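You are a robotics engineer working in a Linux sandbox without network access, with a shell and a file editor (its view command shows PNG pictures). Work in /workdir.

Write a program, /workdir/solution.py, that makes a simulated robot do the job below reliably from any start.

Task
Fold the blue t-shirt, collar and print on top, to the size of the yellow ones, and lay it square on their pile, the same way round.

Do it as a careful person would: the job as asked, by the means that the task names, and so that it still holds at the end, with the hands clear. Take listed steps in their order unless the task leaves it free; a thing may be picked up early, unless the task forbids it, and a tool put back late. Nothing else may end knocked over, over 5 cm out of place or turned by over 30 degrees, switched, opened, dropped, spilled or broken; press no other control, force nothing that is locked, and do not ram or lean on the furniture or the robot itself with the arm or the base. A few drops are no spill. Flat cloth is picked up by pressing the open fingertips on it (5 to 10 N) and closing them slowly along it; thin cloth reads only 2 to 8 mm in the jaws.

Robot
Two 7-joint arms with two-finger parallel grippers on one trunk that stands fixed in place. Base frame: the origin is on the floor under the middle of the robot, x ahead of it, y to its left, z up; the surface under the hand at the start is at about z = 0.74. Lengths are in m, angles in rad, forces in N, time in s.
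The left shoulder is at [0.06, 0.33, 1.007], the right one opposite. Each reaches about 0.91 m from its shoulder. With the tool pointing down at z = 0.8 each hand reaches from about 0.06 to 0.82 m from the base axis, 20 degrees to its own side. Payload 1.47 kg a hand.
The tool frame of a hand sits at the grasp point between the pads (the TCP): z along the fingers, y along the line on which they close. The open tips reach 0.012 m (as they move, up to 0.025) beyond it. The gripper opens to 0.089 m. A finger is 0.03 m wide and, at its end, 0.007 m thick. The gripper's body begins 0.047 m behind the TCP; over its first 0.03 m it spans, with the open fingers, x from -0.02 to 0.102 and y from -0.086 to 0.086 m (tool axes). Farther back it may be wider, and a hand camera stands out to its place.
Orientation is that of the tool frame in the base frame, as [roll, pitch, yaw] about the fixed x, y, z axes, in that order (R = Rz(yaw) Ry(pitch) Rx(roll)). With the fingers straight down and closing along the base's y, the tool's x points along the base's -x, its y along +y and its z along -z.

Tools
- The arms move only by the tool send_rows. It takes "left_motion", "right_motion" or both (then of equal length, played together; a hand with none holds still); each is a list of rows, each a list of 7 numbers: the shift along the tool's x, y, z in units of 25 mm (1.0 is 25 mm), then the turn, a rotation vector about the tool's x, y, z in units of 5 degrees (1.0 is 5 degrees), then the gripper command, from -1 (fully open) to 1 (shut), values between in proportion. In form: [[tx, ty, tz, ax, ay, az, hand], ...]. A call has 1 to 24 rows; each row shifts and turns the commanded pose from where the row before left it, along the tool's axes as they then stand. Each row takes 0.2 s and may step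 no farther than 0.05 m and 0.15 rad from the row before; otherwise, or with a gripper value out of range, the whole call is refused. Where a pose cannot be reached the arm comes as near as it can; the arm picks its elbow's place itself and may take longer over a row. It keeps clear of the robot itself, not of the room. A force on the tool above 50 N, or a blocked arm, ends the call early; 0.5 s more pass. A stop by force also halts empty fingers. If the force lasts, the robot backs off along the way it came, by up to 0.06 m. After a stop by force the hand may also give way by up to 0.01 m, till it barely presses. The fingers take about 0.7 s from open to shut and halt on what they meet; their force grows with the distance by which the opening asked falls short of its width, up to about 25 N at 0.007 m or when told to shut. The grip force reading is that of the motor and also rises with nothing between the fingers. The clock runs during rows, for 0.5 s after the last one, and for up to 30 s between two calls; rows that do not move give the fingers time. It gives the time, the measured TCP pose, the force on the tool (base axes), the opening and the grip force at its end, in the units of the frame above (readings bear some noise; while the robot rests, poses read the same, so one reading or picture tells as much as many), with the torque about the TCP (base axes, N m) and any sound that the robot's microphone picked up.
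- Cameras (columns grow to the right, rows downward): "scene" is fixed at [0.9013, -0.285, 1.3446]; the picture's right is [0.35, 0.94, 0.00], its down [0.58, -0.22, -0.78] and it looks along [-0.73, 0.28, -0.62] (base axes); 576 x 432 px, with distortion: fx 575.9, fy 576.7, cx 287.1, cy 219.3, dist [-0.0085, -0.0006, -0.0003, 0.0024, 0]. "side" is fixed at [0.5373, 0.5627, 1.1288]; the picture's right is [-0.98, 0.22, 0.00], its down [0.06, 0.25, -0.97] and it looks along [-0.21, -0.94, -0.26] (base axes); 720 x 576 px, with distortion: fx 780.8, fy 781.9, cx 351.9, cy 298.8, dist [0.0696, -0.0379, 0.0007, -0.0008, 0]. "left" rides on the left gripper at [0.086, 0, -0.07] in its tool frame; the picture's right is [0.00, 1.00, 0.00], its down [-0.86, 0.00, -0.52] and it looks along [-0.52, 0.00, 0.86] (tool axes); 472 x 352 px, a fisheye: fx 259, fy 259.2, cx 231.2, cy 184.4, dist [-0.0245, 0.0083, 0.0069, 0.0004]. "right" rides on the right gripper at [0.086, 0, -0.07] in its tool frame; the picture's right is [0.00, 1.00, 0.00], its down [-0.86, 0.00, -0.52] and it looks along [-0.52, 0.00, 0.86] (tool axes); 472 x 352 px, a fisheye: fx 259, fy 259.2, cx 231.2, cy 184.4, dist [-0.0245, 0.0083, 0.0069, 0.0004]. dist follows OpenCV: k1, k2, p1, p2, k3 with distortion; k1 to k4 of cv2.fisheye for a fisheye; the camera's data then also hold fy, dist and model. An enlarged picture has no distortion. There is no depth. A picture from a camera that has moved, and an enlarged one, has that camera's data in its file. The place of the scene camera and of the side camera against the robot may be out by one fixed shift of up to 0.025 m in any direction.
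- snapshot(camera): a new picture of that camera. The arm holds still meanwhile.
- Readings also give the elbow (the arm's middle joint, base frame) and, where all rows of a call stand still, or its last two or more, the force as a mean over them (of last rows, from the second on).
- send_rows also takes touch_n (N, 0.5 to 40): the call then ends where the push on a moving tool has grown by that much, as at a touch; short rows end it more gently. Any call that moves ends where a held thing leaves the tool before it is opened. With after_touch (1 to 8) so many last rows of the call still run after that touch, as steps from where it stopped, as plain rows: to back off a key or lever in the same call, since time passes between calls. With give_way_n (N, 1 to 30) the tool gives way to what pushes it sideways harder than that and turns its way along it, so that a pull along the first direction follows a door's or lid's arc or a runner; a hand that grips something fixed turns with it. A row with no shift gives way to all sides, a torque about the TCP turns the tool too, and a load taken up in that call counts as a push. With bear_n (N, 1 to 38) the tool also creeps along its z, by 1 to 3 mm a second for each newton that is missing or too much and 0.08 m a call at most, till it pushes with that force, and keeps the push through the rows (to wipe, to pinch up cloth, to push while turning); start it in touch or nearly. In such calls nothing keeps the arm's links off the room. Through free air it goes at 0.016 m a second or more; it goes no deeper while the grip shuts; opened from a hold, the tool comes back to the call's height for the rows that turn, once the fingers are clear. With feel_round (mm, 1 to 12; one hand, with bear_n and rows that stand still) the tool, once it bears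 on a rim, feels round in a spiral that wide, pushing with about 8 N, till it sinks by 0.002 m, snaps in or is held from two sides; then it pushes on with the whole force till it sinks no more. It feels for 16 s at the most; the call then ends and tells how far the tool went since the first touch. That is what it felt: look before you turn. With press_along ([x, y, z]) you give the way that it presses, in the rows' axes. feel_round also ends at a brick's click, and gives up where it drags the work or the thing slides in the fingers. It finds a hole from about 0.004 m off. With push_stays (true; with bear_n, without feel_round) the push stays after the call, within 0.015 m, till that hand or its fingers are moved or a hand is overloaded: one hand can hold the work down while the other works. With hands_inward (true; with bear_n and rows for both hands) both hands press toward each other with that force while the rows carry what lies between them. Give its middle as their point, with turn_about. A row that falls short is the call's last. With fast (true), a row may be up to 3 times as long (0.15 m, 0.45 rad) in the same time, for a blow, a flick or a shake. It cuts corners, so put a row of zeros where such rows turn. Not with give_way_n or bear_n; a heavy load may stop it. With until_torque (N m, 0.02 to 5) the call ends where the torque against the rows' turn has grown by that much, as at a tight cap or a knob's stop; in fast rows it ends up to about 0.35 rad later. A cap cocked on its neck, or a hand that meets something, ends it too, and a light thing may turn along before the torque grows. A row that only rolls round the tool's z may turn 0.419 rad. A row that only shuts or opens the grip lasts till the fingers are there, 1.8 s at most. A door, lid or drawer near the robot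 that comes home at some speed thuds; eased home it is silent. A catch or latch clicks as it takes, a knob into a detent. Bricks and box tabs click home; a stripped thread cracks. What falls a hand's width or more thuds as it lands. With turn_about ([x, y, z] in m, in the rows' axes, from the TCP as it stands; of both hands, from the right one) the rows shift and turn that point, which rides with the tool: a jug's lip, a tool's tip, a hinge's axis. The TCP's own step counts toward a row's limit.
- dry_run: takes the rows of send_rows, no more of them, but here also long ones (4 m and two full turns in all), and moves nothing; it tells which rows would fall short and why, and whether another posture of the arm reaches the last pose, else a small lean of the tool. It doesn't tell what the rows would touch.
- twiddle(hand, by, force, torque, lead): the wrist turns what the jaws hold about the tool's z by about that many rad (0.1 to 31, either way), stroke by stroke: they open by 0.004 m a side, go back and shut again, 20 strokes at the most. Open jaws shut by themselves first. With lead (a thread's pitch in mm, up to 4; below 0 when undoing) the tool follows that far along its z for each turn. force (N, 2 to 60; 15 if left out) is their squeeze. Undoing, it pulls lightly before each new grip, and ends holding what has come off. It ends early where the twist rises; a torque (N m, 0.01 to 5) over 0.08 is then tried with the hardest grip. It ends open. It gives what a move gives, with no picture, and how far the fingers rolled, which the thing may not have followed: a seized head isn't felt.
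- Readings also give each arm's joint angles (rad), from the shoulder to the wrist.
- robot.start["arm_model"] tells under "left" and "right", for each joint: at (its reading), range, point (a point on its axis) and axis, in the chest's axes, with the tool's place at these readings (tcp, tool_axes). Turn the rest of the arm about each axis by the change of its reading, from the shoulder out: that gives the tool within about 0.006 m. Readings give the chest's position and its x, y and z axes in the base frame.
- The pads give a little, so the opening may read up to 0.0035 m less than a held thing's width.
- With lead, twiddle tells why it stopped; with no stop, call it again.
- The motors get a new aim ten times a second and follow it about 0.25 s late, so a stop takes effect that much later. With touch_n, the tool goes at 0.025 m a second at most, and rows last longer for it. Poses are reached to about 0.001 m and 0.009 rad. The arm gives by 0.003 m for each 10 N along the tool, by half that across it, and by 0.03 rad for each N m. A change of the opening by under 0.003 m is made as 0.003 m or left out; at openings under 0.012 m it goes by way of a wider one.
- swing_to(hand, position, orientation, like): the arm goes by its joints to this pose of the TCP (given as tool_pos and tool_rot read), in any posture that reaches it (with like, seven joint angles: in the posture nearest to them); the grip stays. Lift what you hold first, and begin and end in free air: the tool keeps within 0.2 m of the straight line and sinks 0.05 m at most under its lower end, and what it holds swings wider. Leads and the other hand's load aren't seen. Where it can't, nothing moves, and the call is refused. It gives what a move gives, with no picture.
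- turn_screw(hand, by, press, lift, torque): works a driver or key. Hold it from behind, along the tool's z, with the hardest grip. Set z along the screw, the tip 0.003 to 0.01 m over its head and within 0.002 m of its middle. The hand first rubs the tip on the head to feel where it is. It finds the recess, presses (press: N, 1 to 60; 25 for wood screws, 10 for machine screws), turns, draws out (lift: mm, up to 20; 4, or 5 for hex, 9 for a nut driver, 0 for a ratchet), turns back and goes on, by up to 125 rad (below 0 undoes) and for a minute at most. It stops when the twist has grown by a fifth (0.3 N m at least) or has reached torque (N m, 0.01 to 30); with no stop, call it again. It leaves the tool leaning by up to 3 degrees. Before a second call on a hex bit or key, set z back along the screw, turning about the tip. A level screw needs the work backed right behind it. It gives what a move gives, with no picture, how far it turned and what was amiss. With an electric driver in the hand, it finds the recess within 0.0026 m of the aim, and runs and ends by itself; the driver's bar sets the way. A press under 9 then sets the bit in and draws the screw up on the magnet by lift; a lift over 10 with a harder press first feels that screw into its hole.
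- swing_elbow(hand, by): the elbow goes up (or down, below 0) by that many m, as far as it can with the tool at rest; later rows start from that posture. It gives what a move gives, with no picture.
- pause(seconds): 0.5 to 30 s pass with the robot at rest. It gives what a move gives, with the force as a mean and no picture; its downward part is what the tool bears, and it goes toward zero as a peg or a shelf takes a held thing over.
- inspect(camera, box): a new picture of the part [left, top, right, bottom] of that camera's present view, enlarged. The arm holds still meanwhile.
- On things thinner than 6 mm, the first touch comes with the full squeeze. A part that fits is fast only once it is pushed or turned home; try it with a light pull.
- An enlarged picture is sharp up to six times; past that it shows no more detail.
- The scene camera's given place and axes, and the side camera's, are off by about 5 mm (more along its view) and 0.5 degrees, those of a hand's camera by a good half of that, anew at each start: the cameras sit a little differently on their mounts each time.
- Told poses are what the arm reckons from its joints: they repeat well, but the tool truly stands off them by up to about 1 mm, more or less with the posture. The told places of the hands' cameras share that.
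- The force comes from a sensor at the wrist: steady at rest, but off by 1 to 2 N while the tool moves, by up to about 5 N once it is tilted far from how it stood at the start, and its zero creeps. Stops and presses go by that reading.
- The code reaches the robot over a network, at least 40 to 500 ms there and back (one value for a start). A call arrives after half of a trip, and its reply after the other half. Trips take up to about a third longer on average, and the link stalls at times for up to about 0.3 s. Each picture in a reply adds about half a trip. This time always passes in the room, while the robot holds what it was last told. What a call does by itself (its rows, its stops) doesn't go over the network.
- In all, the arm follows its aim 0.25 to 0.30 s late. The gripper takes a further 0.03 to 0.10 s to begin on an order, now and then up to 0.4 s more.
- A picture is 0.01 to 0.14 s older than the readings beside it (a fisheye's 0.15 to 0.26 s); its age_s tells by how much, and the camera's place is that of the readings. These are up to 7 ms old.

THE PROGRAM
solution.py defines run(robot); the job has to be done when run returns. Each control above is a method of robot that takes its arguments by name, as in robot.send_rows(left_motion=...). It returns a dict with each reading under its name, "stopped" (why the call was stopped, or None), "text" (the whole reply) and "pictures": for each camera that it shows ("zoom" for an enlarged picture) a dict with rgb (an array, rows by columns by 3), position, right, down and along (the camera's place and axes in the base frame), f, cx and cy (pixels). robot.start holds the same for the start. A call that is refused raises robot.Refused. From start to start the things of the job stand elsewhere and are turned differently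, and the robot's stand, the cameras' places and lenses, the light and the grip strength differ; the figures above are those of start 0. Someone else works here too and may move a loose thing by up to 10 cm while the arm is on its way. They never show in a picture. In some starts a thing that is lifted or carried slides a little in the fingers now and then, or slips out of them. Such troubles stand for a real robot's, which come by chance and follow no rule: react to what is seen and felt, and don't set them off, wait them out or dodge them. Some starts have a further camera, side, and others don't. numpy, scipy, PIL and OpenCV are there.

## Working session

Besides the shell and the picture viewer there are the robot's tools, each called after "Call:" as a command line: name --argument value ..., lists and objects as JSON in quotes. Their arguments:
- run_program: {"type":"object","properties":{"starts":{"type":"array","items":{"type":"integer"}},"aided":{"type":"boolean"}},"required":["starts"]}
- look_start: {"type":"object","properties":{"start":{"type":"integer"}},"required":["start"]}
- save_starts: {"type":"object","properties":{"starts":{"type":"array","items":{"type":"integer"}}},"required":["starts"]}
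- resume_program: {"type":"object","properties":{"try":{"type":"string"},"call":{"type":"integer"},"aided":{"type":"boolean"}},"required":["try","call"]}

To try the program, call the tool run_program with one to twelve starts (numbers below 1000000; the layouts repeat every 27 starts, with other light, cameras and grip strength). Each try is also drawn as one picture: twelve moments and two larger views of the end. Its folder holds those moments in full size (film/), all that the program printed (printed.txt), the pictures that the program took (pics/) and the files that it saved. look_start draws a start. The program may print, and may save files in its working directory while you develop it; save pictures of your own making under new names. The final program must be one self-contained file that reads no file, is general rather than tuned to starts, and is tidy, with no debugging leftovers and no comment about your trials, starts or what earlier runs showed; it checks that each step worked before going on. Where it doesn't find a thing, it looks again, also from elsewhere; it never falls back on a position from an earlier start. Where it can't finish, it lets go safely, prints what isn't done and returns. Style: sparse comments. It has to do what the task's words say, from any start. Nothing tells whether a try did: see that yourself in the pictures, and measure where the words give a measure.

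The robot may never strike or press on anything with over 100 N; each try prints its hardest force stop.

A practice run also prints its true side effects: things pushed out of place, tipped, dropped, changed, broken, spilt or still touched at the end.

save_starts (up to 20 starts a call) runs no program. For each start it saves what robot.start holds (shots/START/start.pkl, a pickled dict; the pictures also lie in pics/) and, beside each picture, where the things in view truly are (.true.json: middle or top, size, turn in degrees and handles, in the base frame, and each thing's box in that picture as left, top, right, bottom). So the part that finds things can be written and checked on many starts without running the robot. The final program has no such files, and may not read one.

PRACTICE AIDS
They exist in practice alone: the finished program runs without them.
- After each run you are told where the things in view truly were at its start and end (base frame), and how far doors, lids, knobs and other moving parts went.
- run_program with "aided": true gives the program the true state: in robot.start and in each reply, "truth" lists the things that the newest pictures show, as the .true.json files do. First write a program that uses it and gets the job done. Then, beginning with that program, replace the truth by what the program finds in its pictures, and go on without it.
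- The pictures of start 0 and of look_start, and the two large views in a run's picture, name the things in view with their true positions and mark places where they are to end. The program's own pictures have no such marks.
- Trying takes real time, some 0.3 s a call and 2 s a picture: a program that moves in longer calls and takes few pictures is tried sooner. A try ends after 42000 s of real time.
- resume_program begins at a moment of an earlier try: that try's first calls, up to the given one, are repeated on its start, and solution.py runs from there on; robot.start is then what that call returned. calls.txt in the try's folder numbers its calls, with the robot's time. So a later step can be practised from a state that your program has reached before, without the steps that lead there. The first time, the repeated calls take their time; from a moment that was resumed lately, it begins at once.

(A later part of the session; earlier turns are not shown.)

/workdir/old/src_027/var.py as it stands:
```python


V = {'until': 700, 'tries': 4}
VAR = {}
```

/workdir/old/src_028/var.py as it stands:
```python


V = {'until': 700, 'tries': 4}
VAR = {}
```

```bash
cd /workdir; cat src/var.py; cat t15.py; cat fake5.py; grep -n "def line_through" -A12 src/*.py; grep -n "def both_sides" -A5 src/*.py
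```

```text
V = {'until': 900, 'tries': 5}
VAR = {(0.8077, -0.4459, 1.3137): {'fault': ('lay_by_ends', 1, 3, ['left'])}, (0.8409, -0.3854, 1.3558): {'fault': ('lay_by_ends', 1, 2, ['right'])}, (0.9254, 0.1624, 1.4154): {'fault': ('lay_by_hem', 1, 3, ['left'])}, (0.8993, -0.189, 1.3501): {'fault': ('lay_by_hem', 1, 2, ['right'])}, (0.8942, 0.194, 1.4106): {'fault': ('lay_by_hem', 1, 3, ['left', 'right'])}, (-0.0664, 0.3805, 1.36): {'fault': ('fold_sides', 1, 3, ['right', 'left'])}, (0.7656, -0.23, 1.4177): {'fault': ('fold_in_half', 1, 4, ['right'])}, (-0.0027, -0.4189, 1.3862): {'fault': ('fold_in_half', 1, 2, ['left'])}, (0.7673, -0.1649, 1.4406): {'fault': ('follow_way', 1, 4, ['left'])}, (0.8094, -0.2709, 1.2923): {'fault': ('follow_way', 1, 3, ['left', 'right'])}, (0.9698, -0.4902, 1.4538): {'fault': 'final'}, (0.8271, 0.3554, 1.3089): {'fault': 'strip'}}
# t15.py RUN...: what two_handed offers on every saved picture of the spread step
from pv import *
class J(Job):
    def __init__(s): s.where={};s.room=None
ims=[]
for run in sys.argv[1:]:
  for s in starts_of(run,'all'):
    log=open(f'runs/{run}_start{s}/log.txt').read().split('\n')
    fy=files(run,s,'measure_pile_yellow');j=J()
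    j.pile_height=h=float([l for l in log if l.startswith('PILE')][0].split()[-1])
    S=sight_of(rd(fy[0]),h-0.014);o='%s %d'%(run,s)
    wood=np.zeros(MAP_SHAPE,bool)
    for f in files(run,s,'survey_*')[:2]: wood|=sight_of(rd(f)).table()
    j.table=np.maximum.accumulate(hull_of(wood))
    j.pile=Parcel(S,hull_of(biggest(S.yellow()&j.table)));j.heaped=True
    for k,f in enumerate(files(run,s,'spread_blue')):
        d=rd(f);B=sight_of(d);m=biggest(B.blue()&j.table);p=places(m);j.where['blue']=(p.min(0)+p.max(0))/2
        op=j.two_handed(B,m,min(k,1),0)
        o+=' | '+(','.join(a.__name__[7:]+'%.2f'%max(np.linalg.norm(level_grip(h,g).lean) for h,g in b.items()) for a,b in op) or 'ONE')+' a%.3f'%area(m)+(' BACK' if lies_backward(B,m) else '')
        j.room_for_ends();j.heaped=False
    print(o,flush=True)
# kinematic dry run of the whole plan on a layout, with canned cloth shapes
import os,sys,pickle,json,glob
os.makedirs('/tmp/f',exist_ok=True);os.chdir('/tmp/f')
exec(open('/workdir/solution.py').read())
class FP:
    def __init__(s,tool,w=FULL): s.t,s.width=tool,w
    def frame(s): return s.t
def canned(tag,h=0.004,s=1):
    d=pickle.load(open(f'/workdir/runs/008_start{s}/sv_{tag}.pkl','rb'));S=Sight(d['cams'][0],FP(d['tool']),h)
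    return places(biggest(S.blue())),[t for t in d['truth'] if 'blue' in t['name']][0]
def raster(p):
    m=np.zeros(MAP_SHAPE,bool);i=np.round((p-MAP_LOW)/CELL).astype(int).clip(0,np.array(MAP_SHAPE)-1);m[i[:,0],i[:,1]]=1
    return ndimage.binary_closing(m,iterations=2)
def cuffs(t):
    oc=np.array(t['own_corners'])[2:,:2];return Frame(oc.mean(0),angle_of(oc[0]-oc[1]))
C={}
p,t=canned('0heap');C['heap']=cuffs(t).local(p)
C['lay']=Frame((0.66,-0.105),0).local(canned('1lay')[0])
for k,tag in (('f0','3hemr'),('f1','3heml'),('f2','4sides')): C[k]=Frame((0.77,-0.105),0).local(canned(tag)[0])
C['flat']=places(polygon(np.array([(u+0.2,v) for u,v in both_sides(COLLAR+FLANK)])))-[0.59,0.01]
p=canned('5half',0.016)[0];C['half']=p-(p.min(0)+p.max(0))/2
class Robot:
    class Refused(Exception): pass
    def __init__(s,n):
        s.start=pickle.load(open(f'/workdir/shots/{n}/start.pkl','rb'));s.st=dict(s.start);s.notes=[]
        for h in HANDS:
            s.st[h+'_joint angles']=list(s.st[h+'_joint angles'])
        s.gap=1;s.rows=0
    def send_rows(s,**k):
        st=s.st=dict(s.st)
        for h in HANDS:
            rows=k.get(h+'_motion')
            if not rows: continue
            assert len(rows)<=24
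            p=np.array(st[h+'_tool_pos']);R=Rotation.from_euler('xyz',st[h+'_tool_rot']).as_matrix();q=list(st[h+'_joint angles'])
            for r in rows[:(13 if len(rows)>10 else 2)] if 'touch_n' in k else rows:
                r=np.array(r);m=3 if k.get('fast') else 1
                assert np.linalg.norm(r[:3])*.025<=0.05*m and np.linalg.norm(r[3:6])*np.radians(5)<=0.15*m and abs(r[6])<=1,(r,)
                a0=azimuth(h,p);p=p+R@r[:3]*.025;R=R@Rotation.from_rotvec(r[3:6]*np.radians(5)).as_matrix();q[6]+=SIDE[h]*(-r[5]*np.radians(5)-wrap(azimuth(h,p)-a0))
                z=R[:,2];lean=unit(z[:2])*np.arccos(np.clip(-z[2],-1,1));sp=wrist_span(h,p+TIP*z,lean)
                if sp>0.644: s.notes.append((step_name(),h[0],'span',round(sp,2)))
                if np.linalg.norm(lean)>0.75: s.notes.append((step_name(),h[0],'lean',round(np.linalg.norm(lean),1)))
            q[0]=-SIDE[h]*azimuth(h,p)
            st[h+'_tool_pos']=list(p);st[h+'_tool_rot']=list(Rotation.from_matrix(R).as_euler('xyz'));st[h+'_joint angles']=q
            st[h+'_width']=max(0.006,(1-r[6])*0.089/2)
        st['stopped']='touch' if 'touch_n' in k else None
        st['clock']+=0.5+0.2*len(k.get('left_motion') or k.get('right_motion'))
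        return st
    def pause(s,**k): return s.st
    def snapshot(s,**k): return s.st
    def swing_to(s,**k): return s.st
class FS:
    height=0.004
    def __init__(s,pr): s.pr=pr
    def print_on(s,m): return s.pr
    def on_level(s,h): return s
    def yellow(s): return np.zeros(MAP_SHAPE,bool)
has_moved=lambda *a:False
Parcel.follow=lambda *a:False
if len(sys.argv)>1 and '=' in sys.argv[1]: V.update(eval('dict(%s)'%sys.argv.pop(1)))
class FJ(Job):
    def __init__(s,n):
        Job.__init__(s,Robot(n));s.n=n;s.out=[];s.rooms=[]
        tr=json.load(open(f'/workdir/shots/{n}/pics/000_left.true.json'))['things']
        s.t=[t for t in tr if 'blue' in t['name']][0];s.folds=0
    def picture(s,h,z): return FS(None)
    def survey(s):
        st=s.arms.robot.start
        w=[Sight(st['pictures'][h],s.arms.pose(h),0.0).table() for h in HANDS]
        s.table=np.maximum.accumulate(hull_of(w[0]|w[1]))
        e=np.median([s.table[:,j].argmax() for j in range(350,450)]);s.table[int(e):,:450]=True;s.edge=0.1+e*CELL
        s.measure_pile();s.where['blue']=np.array(s.t['centre'][:2])
    def measure_pile(s,h=None):
        x,y,a=PILES[s.n];s.pile=Parcel.__new__(Parcel);Frame.__init__(s.pile,(x,y),np.radians(a));s.pile.size=np.array([.223,.185]);s.pile_height=0.042
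        s.look(s.pile.origin)
    def room_for(s,o,h,w):
        s.room=Job.room_for(s,o,h,w);s.rooms.append(s.room)
        P=s.room.place(line_through(o+o[:1]))
        s.out.append('room %.2f %.2f %3.0f e%.3f p%.3f'%(*s.room.origin,np.degrees(s.room.angle),P[:,0].min()-s.edge,-sample(depth_in(polygon(s.pile.corners())),P).max()));return s.room
    def find_shirt(s,height=0,hand=None):
        s.look(s.where['blue'],0,hand);st=step_name();pr=np.zeros(MAP_SHAPE,bool)
        if st=='spread': p=s.rooms[0].place(C['lay']) if s.rooms else cuffs(s.t).place(C['heap'])
        elif st=='fold_sides':
            p=s.room.place(C['f%d'%min(s.folds,2)]);s.folds+=1
        else:
            F=Frame(s.where['blue'],s.room.angle if dist(s.where['blue'],s.pile.origin)>0.01 else s.pile.angle);p=F.place(C['half']);pr=polygon(F.place([[-.07,.03],[-.07,-.03],[-.02,-.03],[-.02,.03]]))
        return FS(pr),raster(p)
    def pinch(s,g,*a):
        r=Job.pinch(s,g,*a)
        s.out.append(sys._getframe(1).f_code.co_name[-4:]+':%s%s'%(''.join('%s%.1f'%(h[0],np.linalg.norm(s.arms.pose(h).lean)) for h in g),'/%d'%(1000*gap_between(s.arms.poses())) if len(g)>1 else ''));return r
for n in map(int,sys.argv[1:]) if len(sys.argv)>1 else range(27):
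    j=FJ(n)
    try:
        if V.get('again')==3:
            j.survey();sight,mask=FS(np.zeros(MAP_SHAPE,bool)),raster(cuffs(j.t).place(C['heap']))
            j.out.append('| %s'%j.lay_by_one_end(sight,mask,0))
        else:
            j.do()
        if V.get('again') in (1,2):
            j.let_go();j.heaped=False
            if V['again']==2: j.where['blue']=j.room.place([-0.1,0])
            sight,mask=j.find_shirt()
            j.out.append('| %s'%j.lay_by_one_end(sight,mask,0))
    except Trouble as e: j.out.append('TROUBLE %s %s'%(e,[f.name for f in traceback.extract_tb(e.__traceback__)][1:]))
    N={}
    for a,b,c,v in j.arms.robot.notes: N[a[-4:]+' '+b+' '+c]=max(N.get(a[-4:]+' '+b+' '+c,0),float(v))
    print(n,' '.join(j.out),N or '',flush=True)
src/see.py:133:def line_through(corners, step=0.004):
src/see.py-134-    return np.vstack([np.linspace(p, q, max(2, int(dist(p, q) / step))) for p, q in zip(corners, corners[1:])])
src/see.py-135-
src/see.py-136-
src/see.py-137-def both_sides(half):
src/see.py-138-    return [(u, -v) for u, v in half[::-1]] + list(half)
src/see.py-139-
src/see.py-140-
src/see.py-141-def extreme(points, way, band=0.005):
src/see.py-142-    reach = points @ way
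src/see.py-143-    middle = points[reach > reach.max() - band].mean(0)
src/see.py-144-    return middle + (reach.max() - middle @ way) * way
src/see.py-145-
src/see.py:137:def both_sides(half):
src/see.py-138-    return [(u, -v) for u, v in half[::-1]] + list(half)
src/see.py-139-
src/see.py-140-
src/see.py-141-def extreme(points, way, band=0.005):
src/see.py-142-    reach = points @ way
```

```bash
cd /workdir; cat src/base.py src/act.py
```

```text
"""Folds the blue t-shirt and lays it on the pile of yellow ones.

The hands' cameras find the pile and the shirt. The shirt is drawn out by its sleeves, laid on its face by
the hem, folded in from both sides and then in half, and at last hung by its fold and laid on the pile.
"""
from contextlib import suppress
from itertools import permutations

import cv2
import numpy as np
from scipy import ndimage
from scipy.spatial.transform import Rotation

HANDS = ('left', 'right')
OTHER = {'left': 'right', 'right': 'left'}
SIDE = {'left': 1, 'right': -1}
SHOULDER = {h: np.array([0.06, 0.33 * SIDE[h], 1.007]) for h in HANDS}
HOME = {h: np.array([0.3, 0.47 * SIDE[h], 1.15]) for h in HANDS}
TIP = 0.025          # shut fingertips beyond the TCP
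FULL = 0.089         # widest opening
WRIST_REACH = 0.638  # shoulder to wrist, with a margin
TABLE_Z = 0.74
CELL = 0.002
MAP_LOW, MAP_SHAPE = np.array([0.1, -0.9]), (480, 900)

# The flat shirt, measured from the middle of its collar end: toward the hem, and to one side.
LENGTH, HEM, MOTIF = 0.435, 0.316, 0.139
COLLAR = [(0.008, 0.0), (0.005, 0.025), (0.0, 0.048), (0.010, 0.062), (0.019, 0.078)]
FLANK = [(0.04, 0.127), (0.12, 0.24), (0.19, 0.2), (0.18, 0.16), (LENGTH, HEM / 2)]
HANGING = np.array([-0.005, 0.012])  # what hanging adds to its folded length and width
EASE = 0.021                         # how far a side fold eases outward after it is made
CHOOSY_UNTIL, TRY_UNTIL = 1100.0, 1900.0  # by the robot's clock


class Trouble(Exception):
    """A step did not work."""


def unit(v):
    v = np.asarray(v, float)
    return v / (np.linalg.norm(v) + 1e-12)


def heading(angle):
    return np.array([np.cos(angle), np.sin(angle)])


def angle_of(v):
    return float(np.arctan2(v[1], v[0]))


def perp(v):
    return np.array([-v[1], v[0]])


def wrap(angle, period=2 * np.pi):
    return (angle + period / 2) % period - period / 2


def at(xy, height):
    return np.array([xy[0], xy[1], TABLE_Z + height])


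def dist(p, q):
    return float(np.linalg.norm(np.asarray(p) - np.asarray(q)))


# ---------------------------------------------------------------- arms

def tool_axes(yaw, lean):
    """Fingers down and turned by yaw, then tipped so that they point toward the level vector lean (rad)."""
    tipped = Rotation.from_rotvec([lean[1], -lean[0], 0.0]) * Rotation.from_rotvec([0.0, 0.0, yaw])
    return tipped.as_matrix() @ np.diag([-1.0, 1.0, -1.0])


def azimuth(hand, p):
    return angle_of(np.asarray(p)[:2] - SHOULDER[hand][:2])


def arm_length(hand, xy):
    return np.linalg.norm(np.asarray(xy) - SHOULDER[hand][:2], axis=-1)


def no_farther(hand, xy, reach):
    return np.asarray(xy) - max(arm_length(hand, xy) - reach, 0.0) * heading(azimuth(hand, xy))


def wrist_span(hand, tip, lean):
    tilt = np.linalg.norm(lean)
    z = np.array([*(unit(lean) * np.sin(tilt)), -np.cos(tilt)])
    back = tip - 0.272 * z - SHOULDER[hand]
    along = back @ z
    return float(np.hypot(along, np.linalg.norm(back - along * z) - 0.076))


def lean_to_reach(hand, tip, lean=(0.0, 0.0), way=None):
    """That lean, with the least added along way (away from the shoulder by default) that brings tip within reach."""
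    out = heading(azimuth(hand, tip))
    way = out if way is None else way * np.sign(way @ out)
    best = None
    for more in np.arange(0.0, 1.3, 0.025):
        tried = np.asarray(lean, float) + more * way
        span = wrist_span(hand, tip, tried)
        if best is not None and span > best[0]:
            break
        best = span, tried
        if span <= WRIST_REACH:
            break
    return best[1]


def yaw_range(hand, p):
    return sorted(azimuth(hand, p) + SIDE[hand] * np.array([0.3, 5.85]))


class Pose:
    """Where the fingertips are, how the hand is turned and how wide it is open; None keeps or derives a value."""

    def __init__(self, tip=None, yaw=None, lean=None, width=None):
        self.tip, self.yaw, self.lean, self.width = tip, yaw, lean, width

    def after(self, hand, before):
        tip = before.tip if self.tip is None else np.asarray(self.tip, float)
        yaw = np.clip(before.yaw if self.yaw is None else self.yaw, *yaw_range(hand, tip))
        lean = self.lean
        if lean is None:
            lean = before.lean if self.tip is None else (0.0, 0.0)
        return Pose(tip, yaw, lean_to_reach(hand, tip, lean), before.width if self.width is None else self.width)

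    def toward(self, other, t):
        return Pose(*(a + t * (b - a) for a, b in zip(vars(self).values(), vars(other).values())))

    def apart(self, other):
        return dist(self.tip, other.tip) + 0.05 * (abs(self.yaw - other.yaw) + dist(self.lean, other.lean))

    def frame(self):
        axes = tool_axes(self.yaw, self.lean)
        return self.tip - TIP * axes[:, 2], axes


def row_between(a, b):
    (p, r), (q, s) = a.frame(), b.frame()
    turn = Rotation.from_matrix(r.T @ s).as_rotvec()
    grip = np.clip(1 - 2 * b.width / FULL, -1, 1)
    return [float(v) for v in (*(r.T @ (q - p) / 0.025), *(turn / np.radians(5)), grip)]


def body_of(hand, pose):
    """Balls (centres, radii) that cover the hand and its arm."""
    _, axes = pose.frame()
    y = pose.width / 2
    pairs = [(y, -0.012, 0.014), (y + 0.008, -0.04, 0.022), (y + 0.018, -0.075, 0.026),
             (0.02, -0.115, 0.042), (0.05, -0.19, 0.02)]
    balls = np.array([(0, s * b[0], *b[1:]) for b in pairs for s in (-1, 1)]
                     + [(0.086, 0, -0.098, 0.028), (0.05, 0, -0.125, 0.02), (-0.04, 0, -0.14, 0.028),
                        (0, 0, -0.165, 0.055), (0, 0, -0.22, 0.06), (0, 0, -0.272, 0.06)])
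    centres = pose.tip + balls[:, :3] @ axes.T
    shoulder, z = SHOULDER[hand], axes[:, 2]
    back = shoulder - centres[-1]
    wrist = centres[-1] + 0.076 * unit(back - (back @ z) * z)
    span, way = min(dist(wrist, shoulder), 0.648), unit(wrist - shoulder)
    along = (span ** 2 + 0.298 ** 2 - 0.351 ** 2) / (2 * span)
    elbow = shoulder + along * way + np.sqrt(max(0.298 ** 2 - along ** 2, 0)) * unit([0, 0, 1] - way[2] * way)
    return np.vstack([centres, np.linspace(wrist, elbow, 5)]), np.r_[balls[:, 3], np.linspace(0.065, 0.11, 5)]


def gap_between(poses):
    (a, ra), (b, rb) = (body_of(h, poses[h]) for h in HANDS)
    return float((np.linalg.norm(a[:, None] - b, axis=-1) - ra[:, None] - rb).min())


def plan(now, ways, step=0.048, turn=0.14):
    """The poses of both hands, row by row, through their equally long ways, and the row that ends each leg."""
    path, ends = [now], []
    for goals in zip(*ways.values()):
        last = path[-1]
        goals = {h: g.after(h, last[h]) for h, g in zip(ways, goals)}
        count = 1
        for h, g in goals.items():
            tipping, turning = dist(g.lean, last[h].lean), abs(g.yaw - last[h].yaw)
            count = max(count, (dist(g.tip, last[h].tip) + TIP * tipping) / step,
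                        (np.hypot(turning, tipping) + 0.3 * min(turning, tipping)) / turn)
        count = int(np.ceil(count))
        path += [{h: p.toward(goals.get(h, p), k / count) for h, p in last.items()} for k in range(1, count + 1)]
        ends.append(len(path) - 1)
    return path, ends


def keeps_clear(path, margin=0.0):
    return min(map(gap_between, path[1:])) > min(margin, gap_between(path[0]) - 0.003)


def can_take(hand, pose):
    centres, radii = body_of(hand, pose)
    over_table = (centres[4:, 2] - radii[4:]).min() > TABLE_Z + 0.005
    return over_table and wrist_span(hand, pose.tip, pose.lean) < WRIST_REACH + 0.005


def feasible(ways, margin=0.01):
    """Whether the hands can go on along these ways from their first poses."""
    parked = {h: Pose(HOME[h] + [0, 0.25 * SIDE[h], 0], SIDE[h] * np.pi, np.zeros(2), 0.0) for h in HANDS}
    path = plan(parked, {h: way[:1] for h, way in ways.items()})[0][-1:]
    path = plan(path[0], ways)[0]
    return all(gap_between(poses) > margin and all(can_take(h, poses[h]) for h in ways) for poses in path)


class Arms:
    def __init__(self, robot):
        self.robot = robot
        self.last = robot.start
        self.asked = {h: self.opening(h) if self.opening(h) > 0.025 else 0.0 for h in HANDS}

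    def call(self, name, **args):
        try:
            reply = getattr(self.robot, name)(**args)
        except self.robot.Refused as refusal:
            raise Trouble(f'{name} was refused: {refusal}')
        if 'left_tool_pos' in reply:
            self.last = reply
        return reply

    def clock(self):
        return self.last['clock']

    def opening(self, hand):
        return self.last[hand + '_width']

    def holds(self, hand):
        return self.asked[hand] < 0.001 and self.opening(hand) > 0.0005

    def pose(self, hand):
        axes = Rotation.from_euler('xyz', self.last[hand + '_tool_rot']).as_matrix()
        z = axes[:, 2]
        tip = np.array(self.last[hand + '_tool_pos']) + TIP * z
        lean = unit(z[:2]) * np.arccos(np.clip(-z[2], -1, 1))
        rest = Rotation.from_rotvec([-lean[1], lean[0], 0.0]).as_matrix() @ axes
        near = azimuth(hand, tip) + SIDE[hand] * (np.pi + self.last[hand + '_joint angles'][6])
        return Pose(tip, near + wrap(angle_of(-rest[:, 0]) - near), lean, self.asked[hand])

    def poses(self):
        return {h: self.pose(h) for h in HANDS}

    def send(self, rows, **options):
        reply = self.call('send_rows', **{h + '_motion': r for h, r in rows.items()}, **options)
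        for h, r in rows.items():
            self.asked[h] = (1 - r[-1][6]) * FULL / 2
        return reply.get('stopped')

    def jaws(self, hands, widths, **options):
        return self.send({h: [[0.0] * 6 + [float(1 - 2 * w / FULL)] for w in widths] for h in hands}, **options)

    def move(self, ways, step=0.048, turn=0.14, **options):
        """ways: for each hand an equally long list of poses. Where a row falls short, it goes on from there."""
        for _ in range(4):
            path, ends = plan(self.poses(), ways, step, turn)
            if not keeps_clear(path):
                raise Trouble('the arms would meet')
            for first in range(0, len(path) - 1, 24):
                part = path[first:first + 25]
                stopped = self.send({h: [row_between(a[h], b[h]) for a, b in zip(part, part[1:])] for h in ways}, **options)
                if stopped and 'touch_n' in options and 'left the tool' not in stopped:
                    return
                if stopped:
                    raise Trouble(stopped)
                now = self.poses()
                misses = [max(now[h].apart(poses[h]) for h in ways) for poses in part]
                if misses[-1] > 0.02:
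                    break
            else:
                return
            passed = min(np.searchsorted(ends, first + np.argmin(misses) + 1, 'right'), len(ends) - 1)
            ways = {h: [path[k][h] for k in ends[passed:]] for h in ways}
        raise Trouble('a hand did not get to its place')

    def swing(self, hand, pose):
        """Goes to the pose by the joints, with the elbow over the arm, where they have most room."""
        out, (position, axes) = azimuth(hand, pose.tip), pose.frame()
        like = [-SIDE[hand] * out, 0.0, 0.0, 1.7, 0.0, 1.6, SIDE[hand] * (pose.yaw - out) - np.pi]
        self.call('swing_to', hand=hand, position=position.tolist(), like=[float(q) for q in like],
                  orientation=Rotation.from_matrix(axes).as_euler('xyz').tolist())

    def straighten(self, hand):
        pose = self.pose(hand)
        if abs(self.last[hand + '_joint angles'][0] + SIDE[hand] * azimuth(hand, pose.tip)) > 0.5:
            self.swing(hand, pose)


# ---------------------------------------------------------------- handling cloth

def yaw_for(hand, xy, closing, camera_side):
    """The yaw that closes the jaws along that direction, with the camera as near to that side as the wrist allows."""
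    low, high = yaw_range(hand, xy)
    yaws = [angle_of(closing) + (k + 0.5) * np.pi for k in range(-4, 4)]
    return max((y for y in yaws if low + 0.15 < y < high - 0.15), key=lambda y: -heading(y) @ camera_side)


def nearer_hand(*points):
    return min(HANDS, key=lambda h: arm_length(h, points).max())


def travel(arms, goals):
    """Brings the empty hands to poses in free air, and a hand without a goal out of the way."""
    now, ends = arms.poses(), {}
    for h in HANDS:
        aside = SIDE[h] * goals[OTHER[h]].tip[1] + 0.55 if OTHER[h] in goals else 0.0
        ends[h] = goals.get(h, Pose([HOME[h][0], SIDE[h] * np.clip(aside, 0.47, 0.72), HOME[h][2]]))
    close = dist(now['left'].tip, now['right'].tip) < 0.35
    up = {h: Pose([*no_farther(h, p.tip[:2] + [0, 0.06 * SIDE[h] * close], 0.78), max(p.tip[2], TABLE_Z + 0.16)])
          for h, p in now.items()}
    ways = {h: [up[h], ends[h]] for h in HANDS}
    if not keeps_clear(plan(now, ways)[0], 0.03):
        ways = {h: [up[h], Pose(HOME[h] + [0, 0.15 * SIDE[h], 0]), Pose(None, ends[h].yaw), ends[h]] for h in HANDS}
    arms.move(ways)


def lowest(pose):
    """How far the lowest corner of the fingers lies under the point between their tips."""
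    axes = tool_axes(pose.yaw, pose.lean)
    return abs(axes[2, 0]) * 0.015 + abs(axes[2, 1]) * (pose.width / 2 + 0.006)


def level_grip(hand, grip):
    """The grip with the lean that it needs for reach, if possible such that both fingertips still touch."""
    sideways = heading(grip.yaw)
    way = sideways if abs(sideways @ heading(azimuth(hand, grip.tip))) > 0.8 else None
    lean = lean_to_reach(hand, at(grip.tip, 0.02), (0, 0) if grip.lean is None else grip.lean, way)
    return Pose(at(grip.tip, 0.02), grip.yaw, lean, grip.width)


def hovering(poses, floor):
    apart = 0.1 * (len(poses) - 1)
    return {h: Pose(at(p.tip[:2] + [0, apart * SIDE[h]], floor + 0.18), p.yaw, p.lean, p.width) for h, p in poses.items()}


def within_reach(grips):
    poses = {h: level_grip(h, g) for h, g in grips.items()}
    above = hovering(poses, 0.0)
    ways = {h: [above[h], Pose(at(p.tip, 0.08), None, p.lean), p] for h, p in poses.items()}
    return all(np.linalg.norm(p.lean) < 0.5 for p in poses.values()) and feasible(ways, 0.005)


def end_grips(mask, ends, inset, heaped):
    """Grips on two ends, left one first, with the hands tipped apart where they are close."""
    line, grips = unit(ends[0] - ends[1]), {}
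    for h, p in zip(HANDS, ends):
        tip = p + inset * (-SIDE[h] * line if heaped else inward(mask, p))
        grips[h] = Pose(tip, yaw_for(h, p, perp(line), SIDE[h] * line), np.zeros(2), 0.04)
    while gap_between({h: level_grip(h, g) for h, g in grips.items()}) < 0.012 and np.linalg.norm(grips['left'].lean) < 0.4:
        for h, g in grips.items():
            g.lean = g.lean - 0.05 * SIDE[h] * line
    return grips


def hem_grips(mask, hem, inset):
    points, grips = places(mask), {}
    points = points[hem.local(points)[:, 0] < 0.1]
    for h in HANDS:
        out = unit(SIDE[h] * np.sign(hem.v[1]) * hem.v - hem.u)
        yaw = SIDE[h] * 1.3 + wrap(angle_of(perp(out)) - SIDE[h] * 1.3, np.pi)
        grips[h] = Pose(extreme(points, out) - inset * out, yaw, None, 0.034)
    return grips


def check_hold(arms, hands):
    if not all(map(arms.holds, hands)):
        raise Trouble('the shirt slipped out of the fingers')


def stretch(arms, widest, force):
    """Draws the hands apart until the cloth is taut; gives their distance with it just so."""
    tips = {h: arms.pose(h).tip for h in HANDS}
    middle, line = (tips['left'] + tips['right']) / 2, unit(tips['left'] - tips['right'])
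    arms.move({h: [Pose(middle + SIDE[h] * line * widest / 2)] for h in HANDS}, step=0.008, touch_n=force)
    check_hold(arms, HANDS)
    return dist(arms.pose('left').tip, arms.pose('right').tip) - 0.006


def release(arms, hands, width=0.035, sweep=(0.0, 0.0)):
    """Opens the jaws, brushes on along sweep so that the pinched end falls flat, and rises."""
    sweep, ways = np.array([*sweep, 0.0]), {}
    steps = ((0, 0.002, 0.6 * width), (0, 0.004, width), (0.5, 0.005, width), (1, 0.008, width), (1.5, 0.12, width))
    for h in hands:
        p = arms.pose(h)
        ways[h] = [Pose(p.tip + k * sweep + [0, 0, z], None, p.lean, w) for k, z, w in steps]
    arms.move(ways)


def shake(arms, hands, way):
    here = arms.poses()
    there = {h: Pose(p.tip + [*way, 0.0], p.yaw, p.lean, p.width) for h, p in here.items()}
    path = [here, there, there, here] * 4 + [here]
    arms.send({h: [row_between(a[h], b[h]) for a, b in zip(path, path[1:])] for h in hands}, fast=True)
    arms.call('pause', seconds=1.0)
    check_hold(arms, hands)


def arc(start, end, rise, last, count=6):
    """Points (level place, height) of a half ellipse that turns a flap over."""
    turns = np.arange(1, count + 1) / count * np.pi
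    return [(start + (end - start) * (1 - np.cos(t)) / 2, 0.004 + rise * np.sin(t) + last * t / np.pi) for t in turns]


def level_pair(frame, stations, yaws=None):
    """Ways for both hands through stations (along the frame, height, distance between the hands)."""
    return {h: [Pose(at(frame.place([u, SIDE[h] * span / 2]), z), yaws and yaws[h]) for u, z, span in stations]
            for h in HANDS}


def carried(grips, start, stations):
    """Ways that keep the grips fixed in a frame that goes from start through stations (place, height, angle)."""
    ways = {h: [] for h in grips}
    for xy, z, angle, toe in stations:
        frame, turn = Frame(xy, angle), Frame((0, 0), angle - start.angle)
        for h, g in grips.items():
            lean = turn.place(g.lean) - toe * SIDE[h] * frame.v * (len(grips) - 1)
            ways[h].append(Pose(at(frame.place(start.local(g.tip)), z), g.yaw + turn.angle, lean, 0.0))
    return ways


def drawn_in(ways, most):
    """The ways with the hands shifted alike, by no more than most, wherever one of them would be out of reach."""
    for poses in zip(*ways.values()):
        for h, p in zip(ways, poses):
            short = wrist_span(h, p.tip, lean_to_reach(h, p.tip, p.lean)) - WRIST_REACH
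            shift = np.clip(short, 0, most) * np.array([*heading(azimuth(h, p.tip)), 0.0])
            for q in poses:
                q.tip = q.tip - shift
    return ways
```

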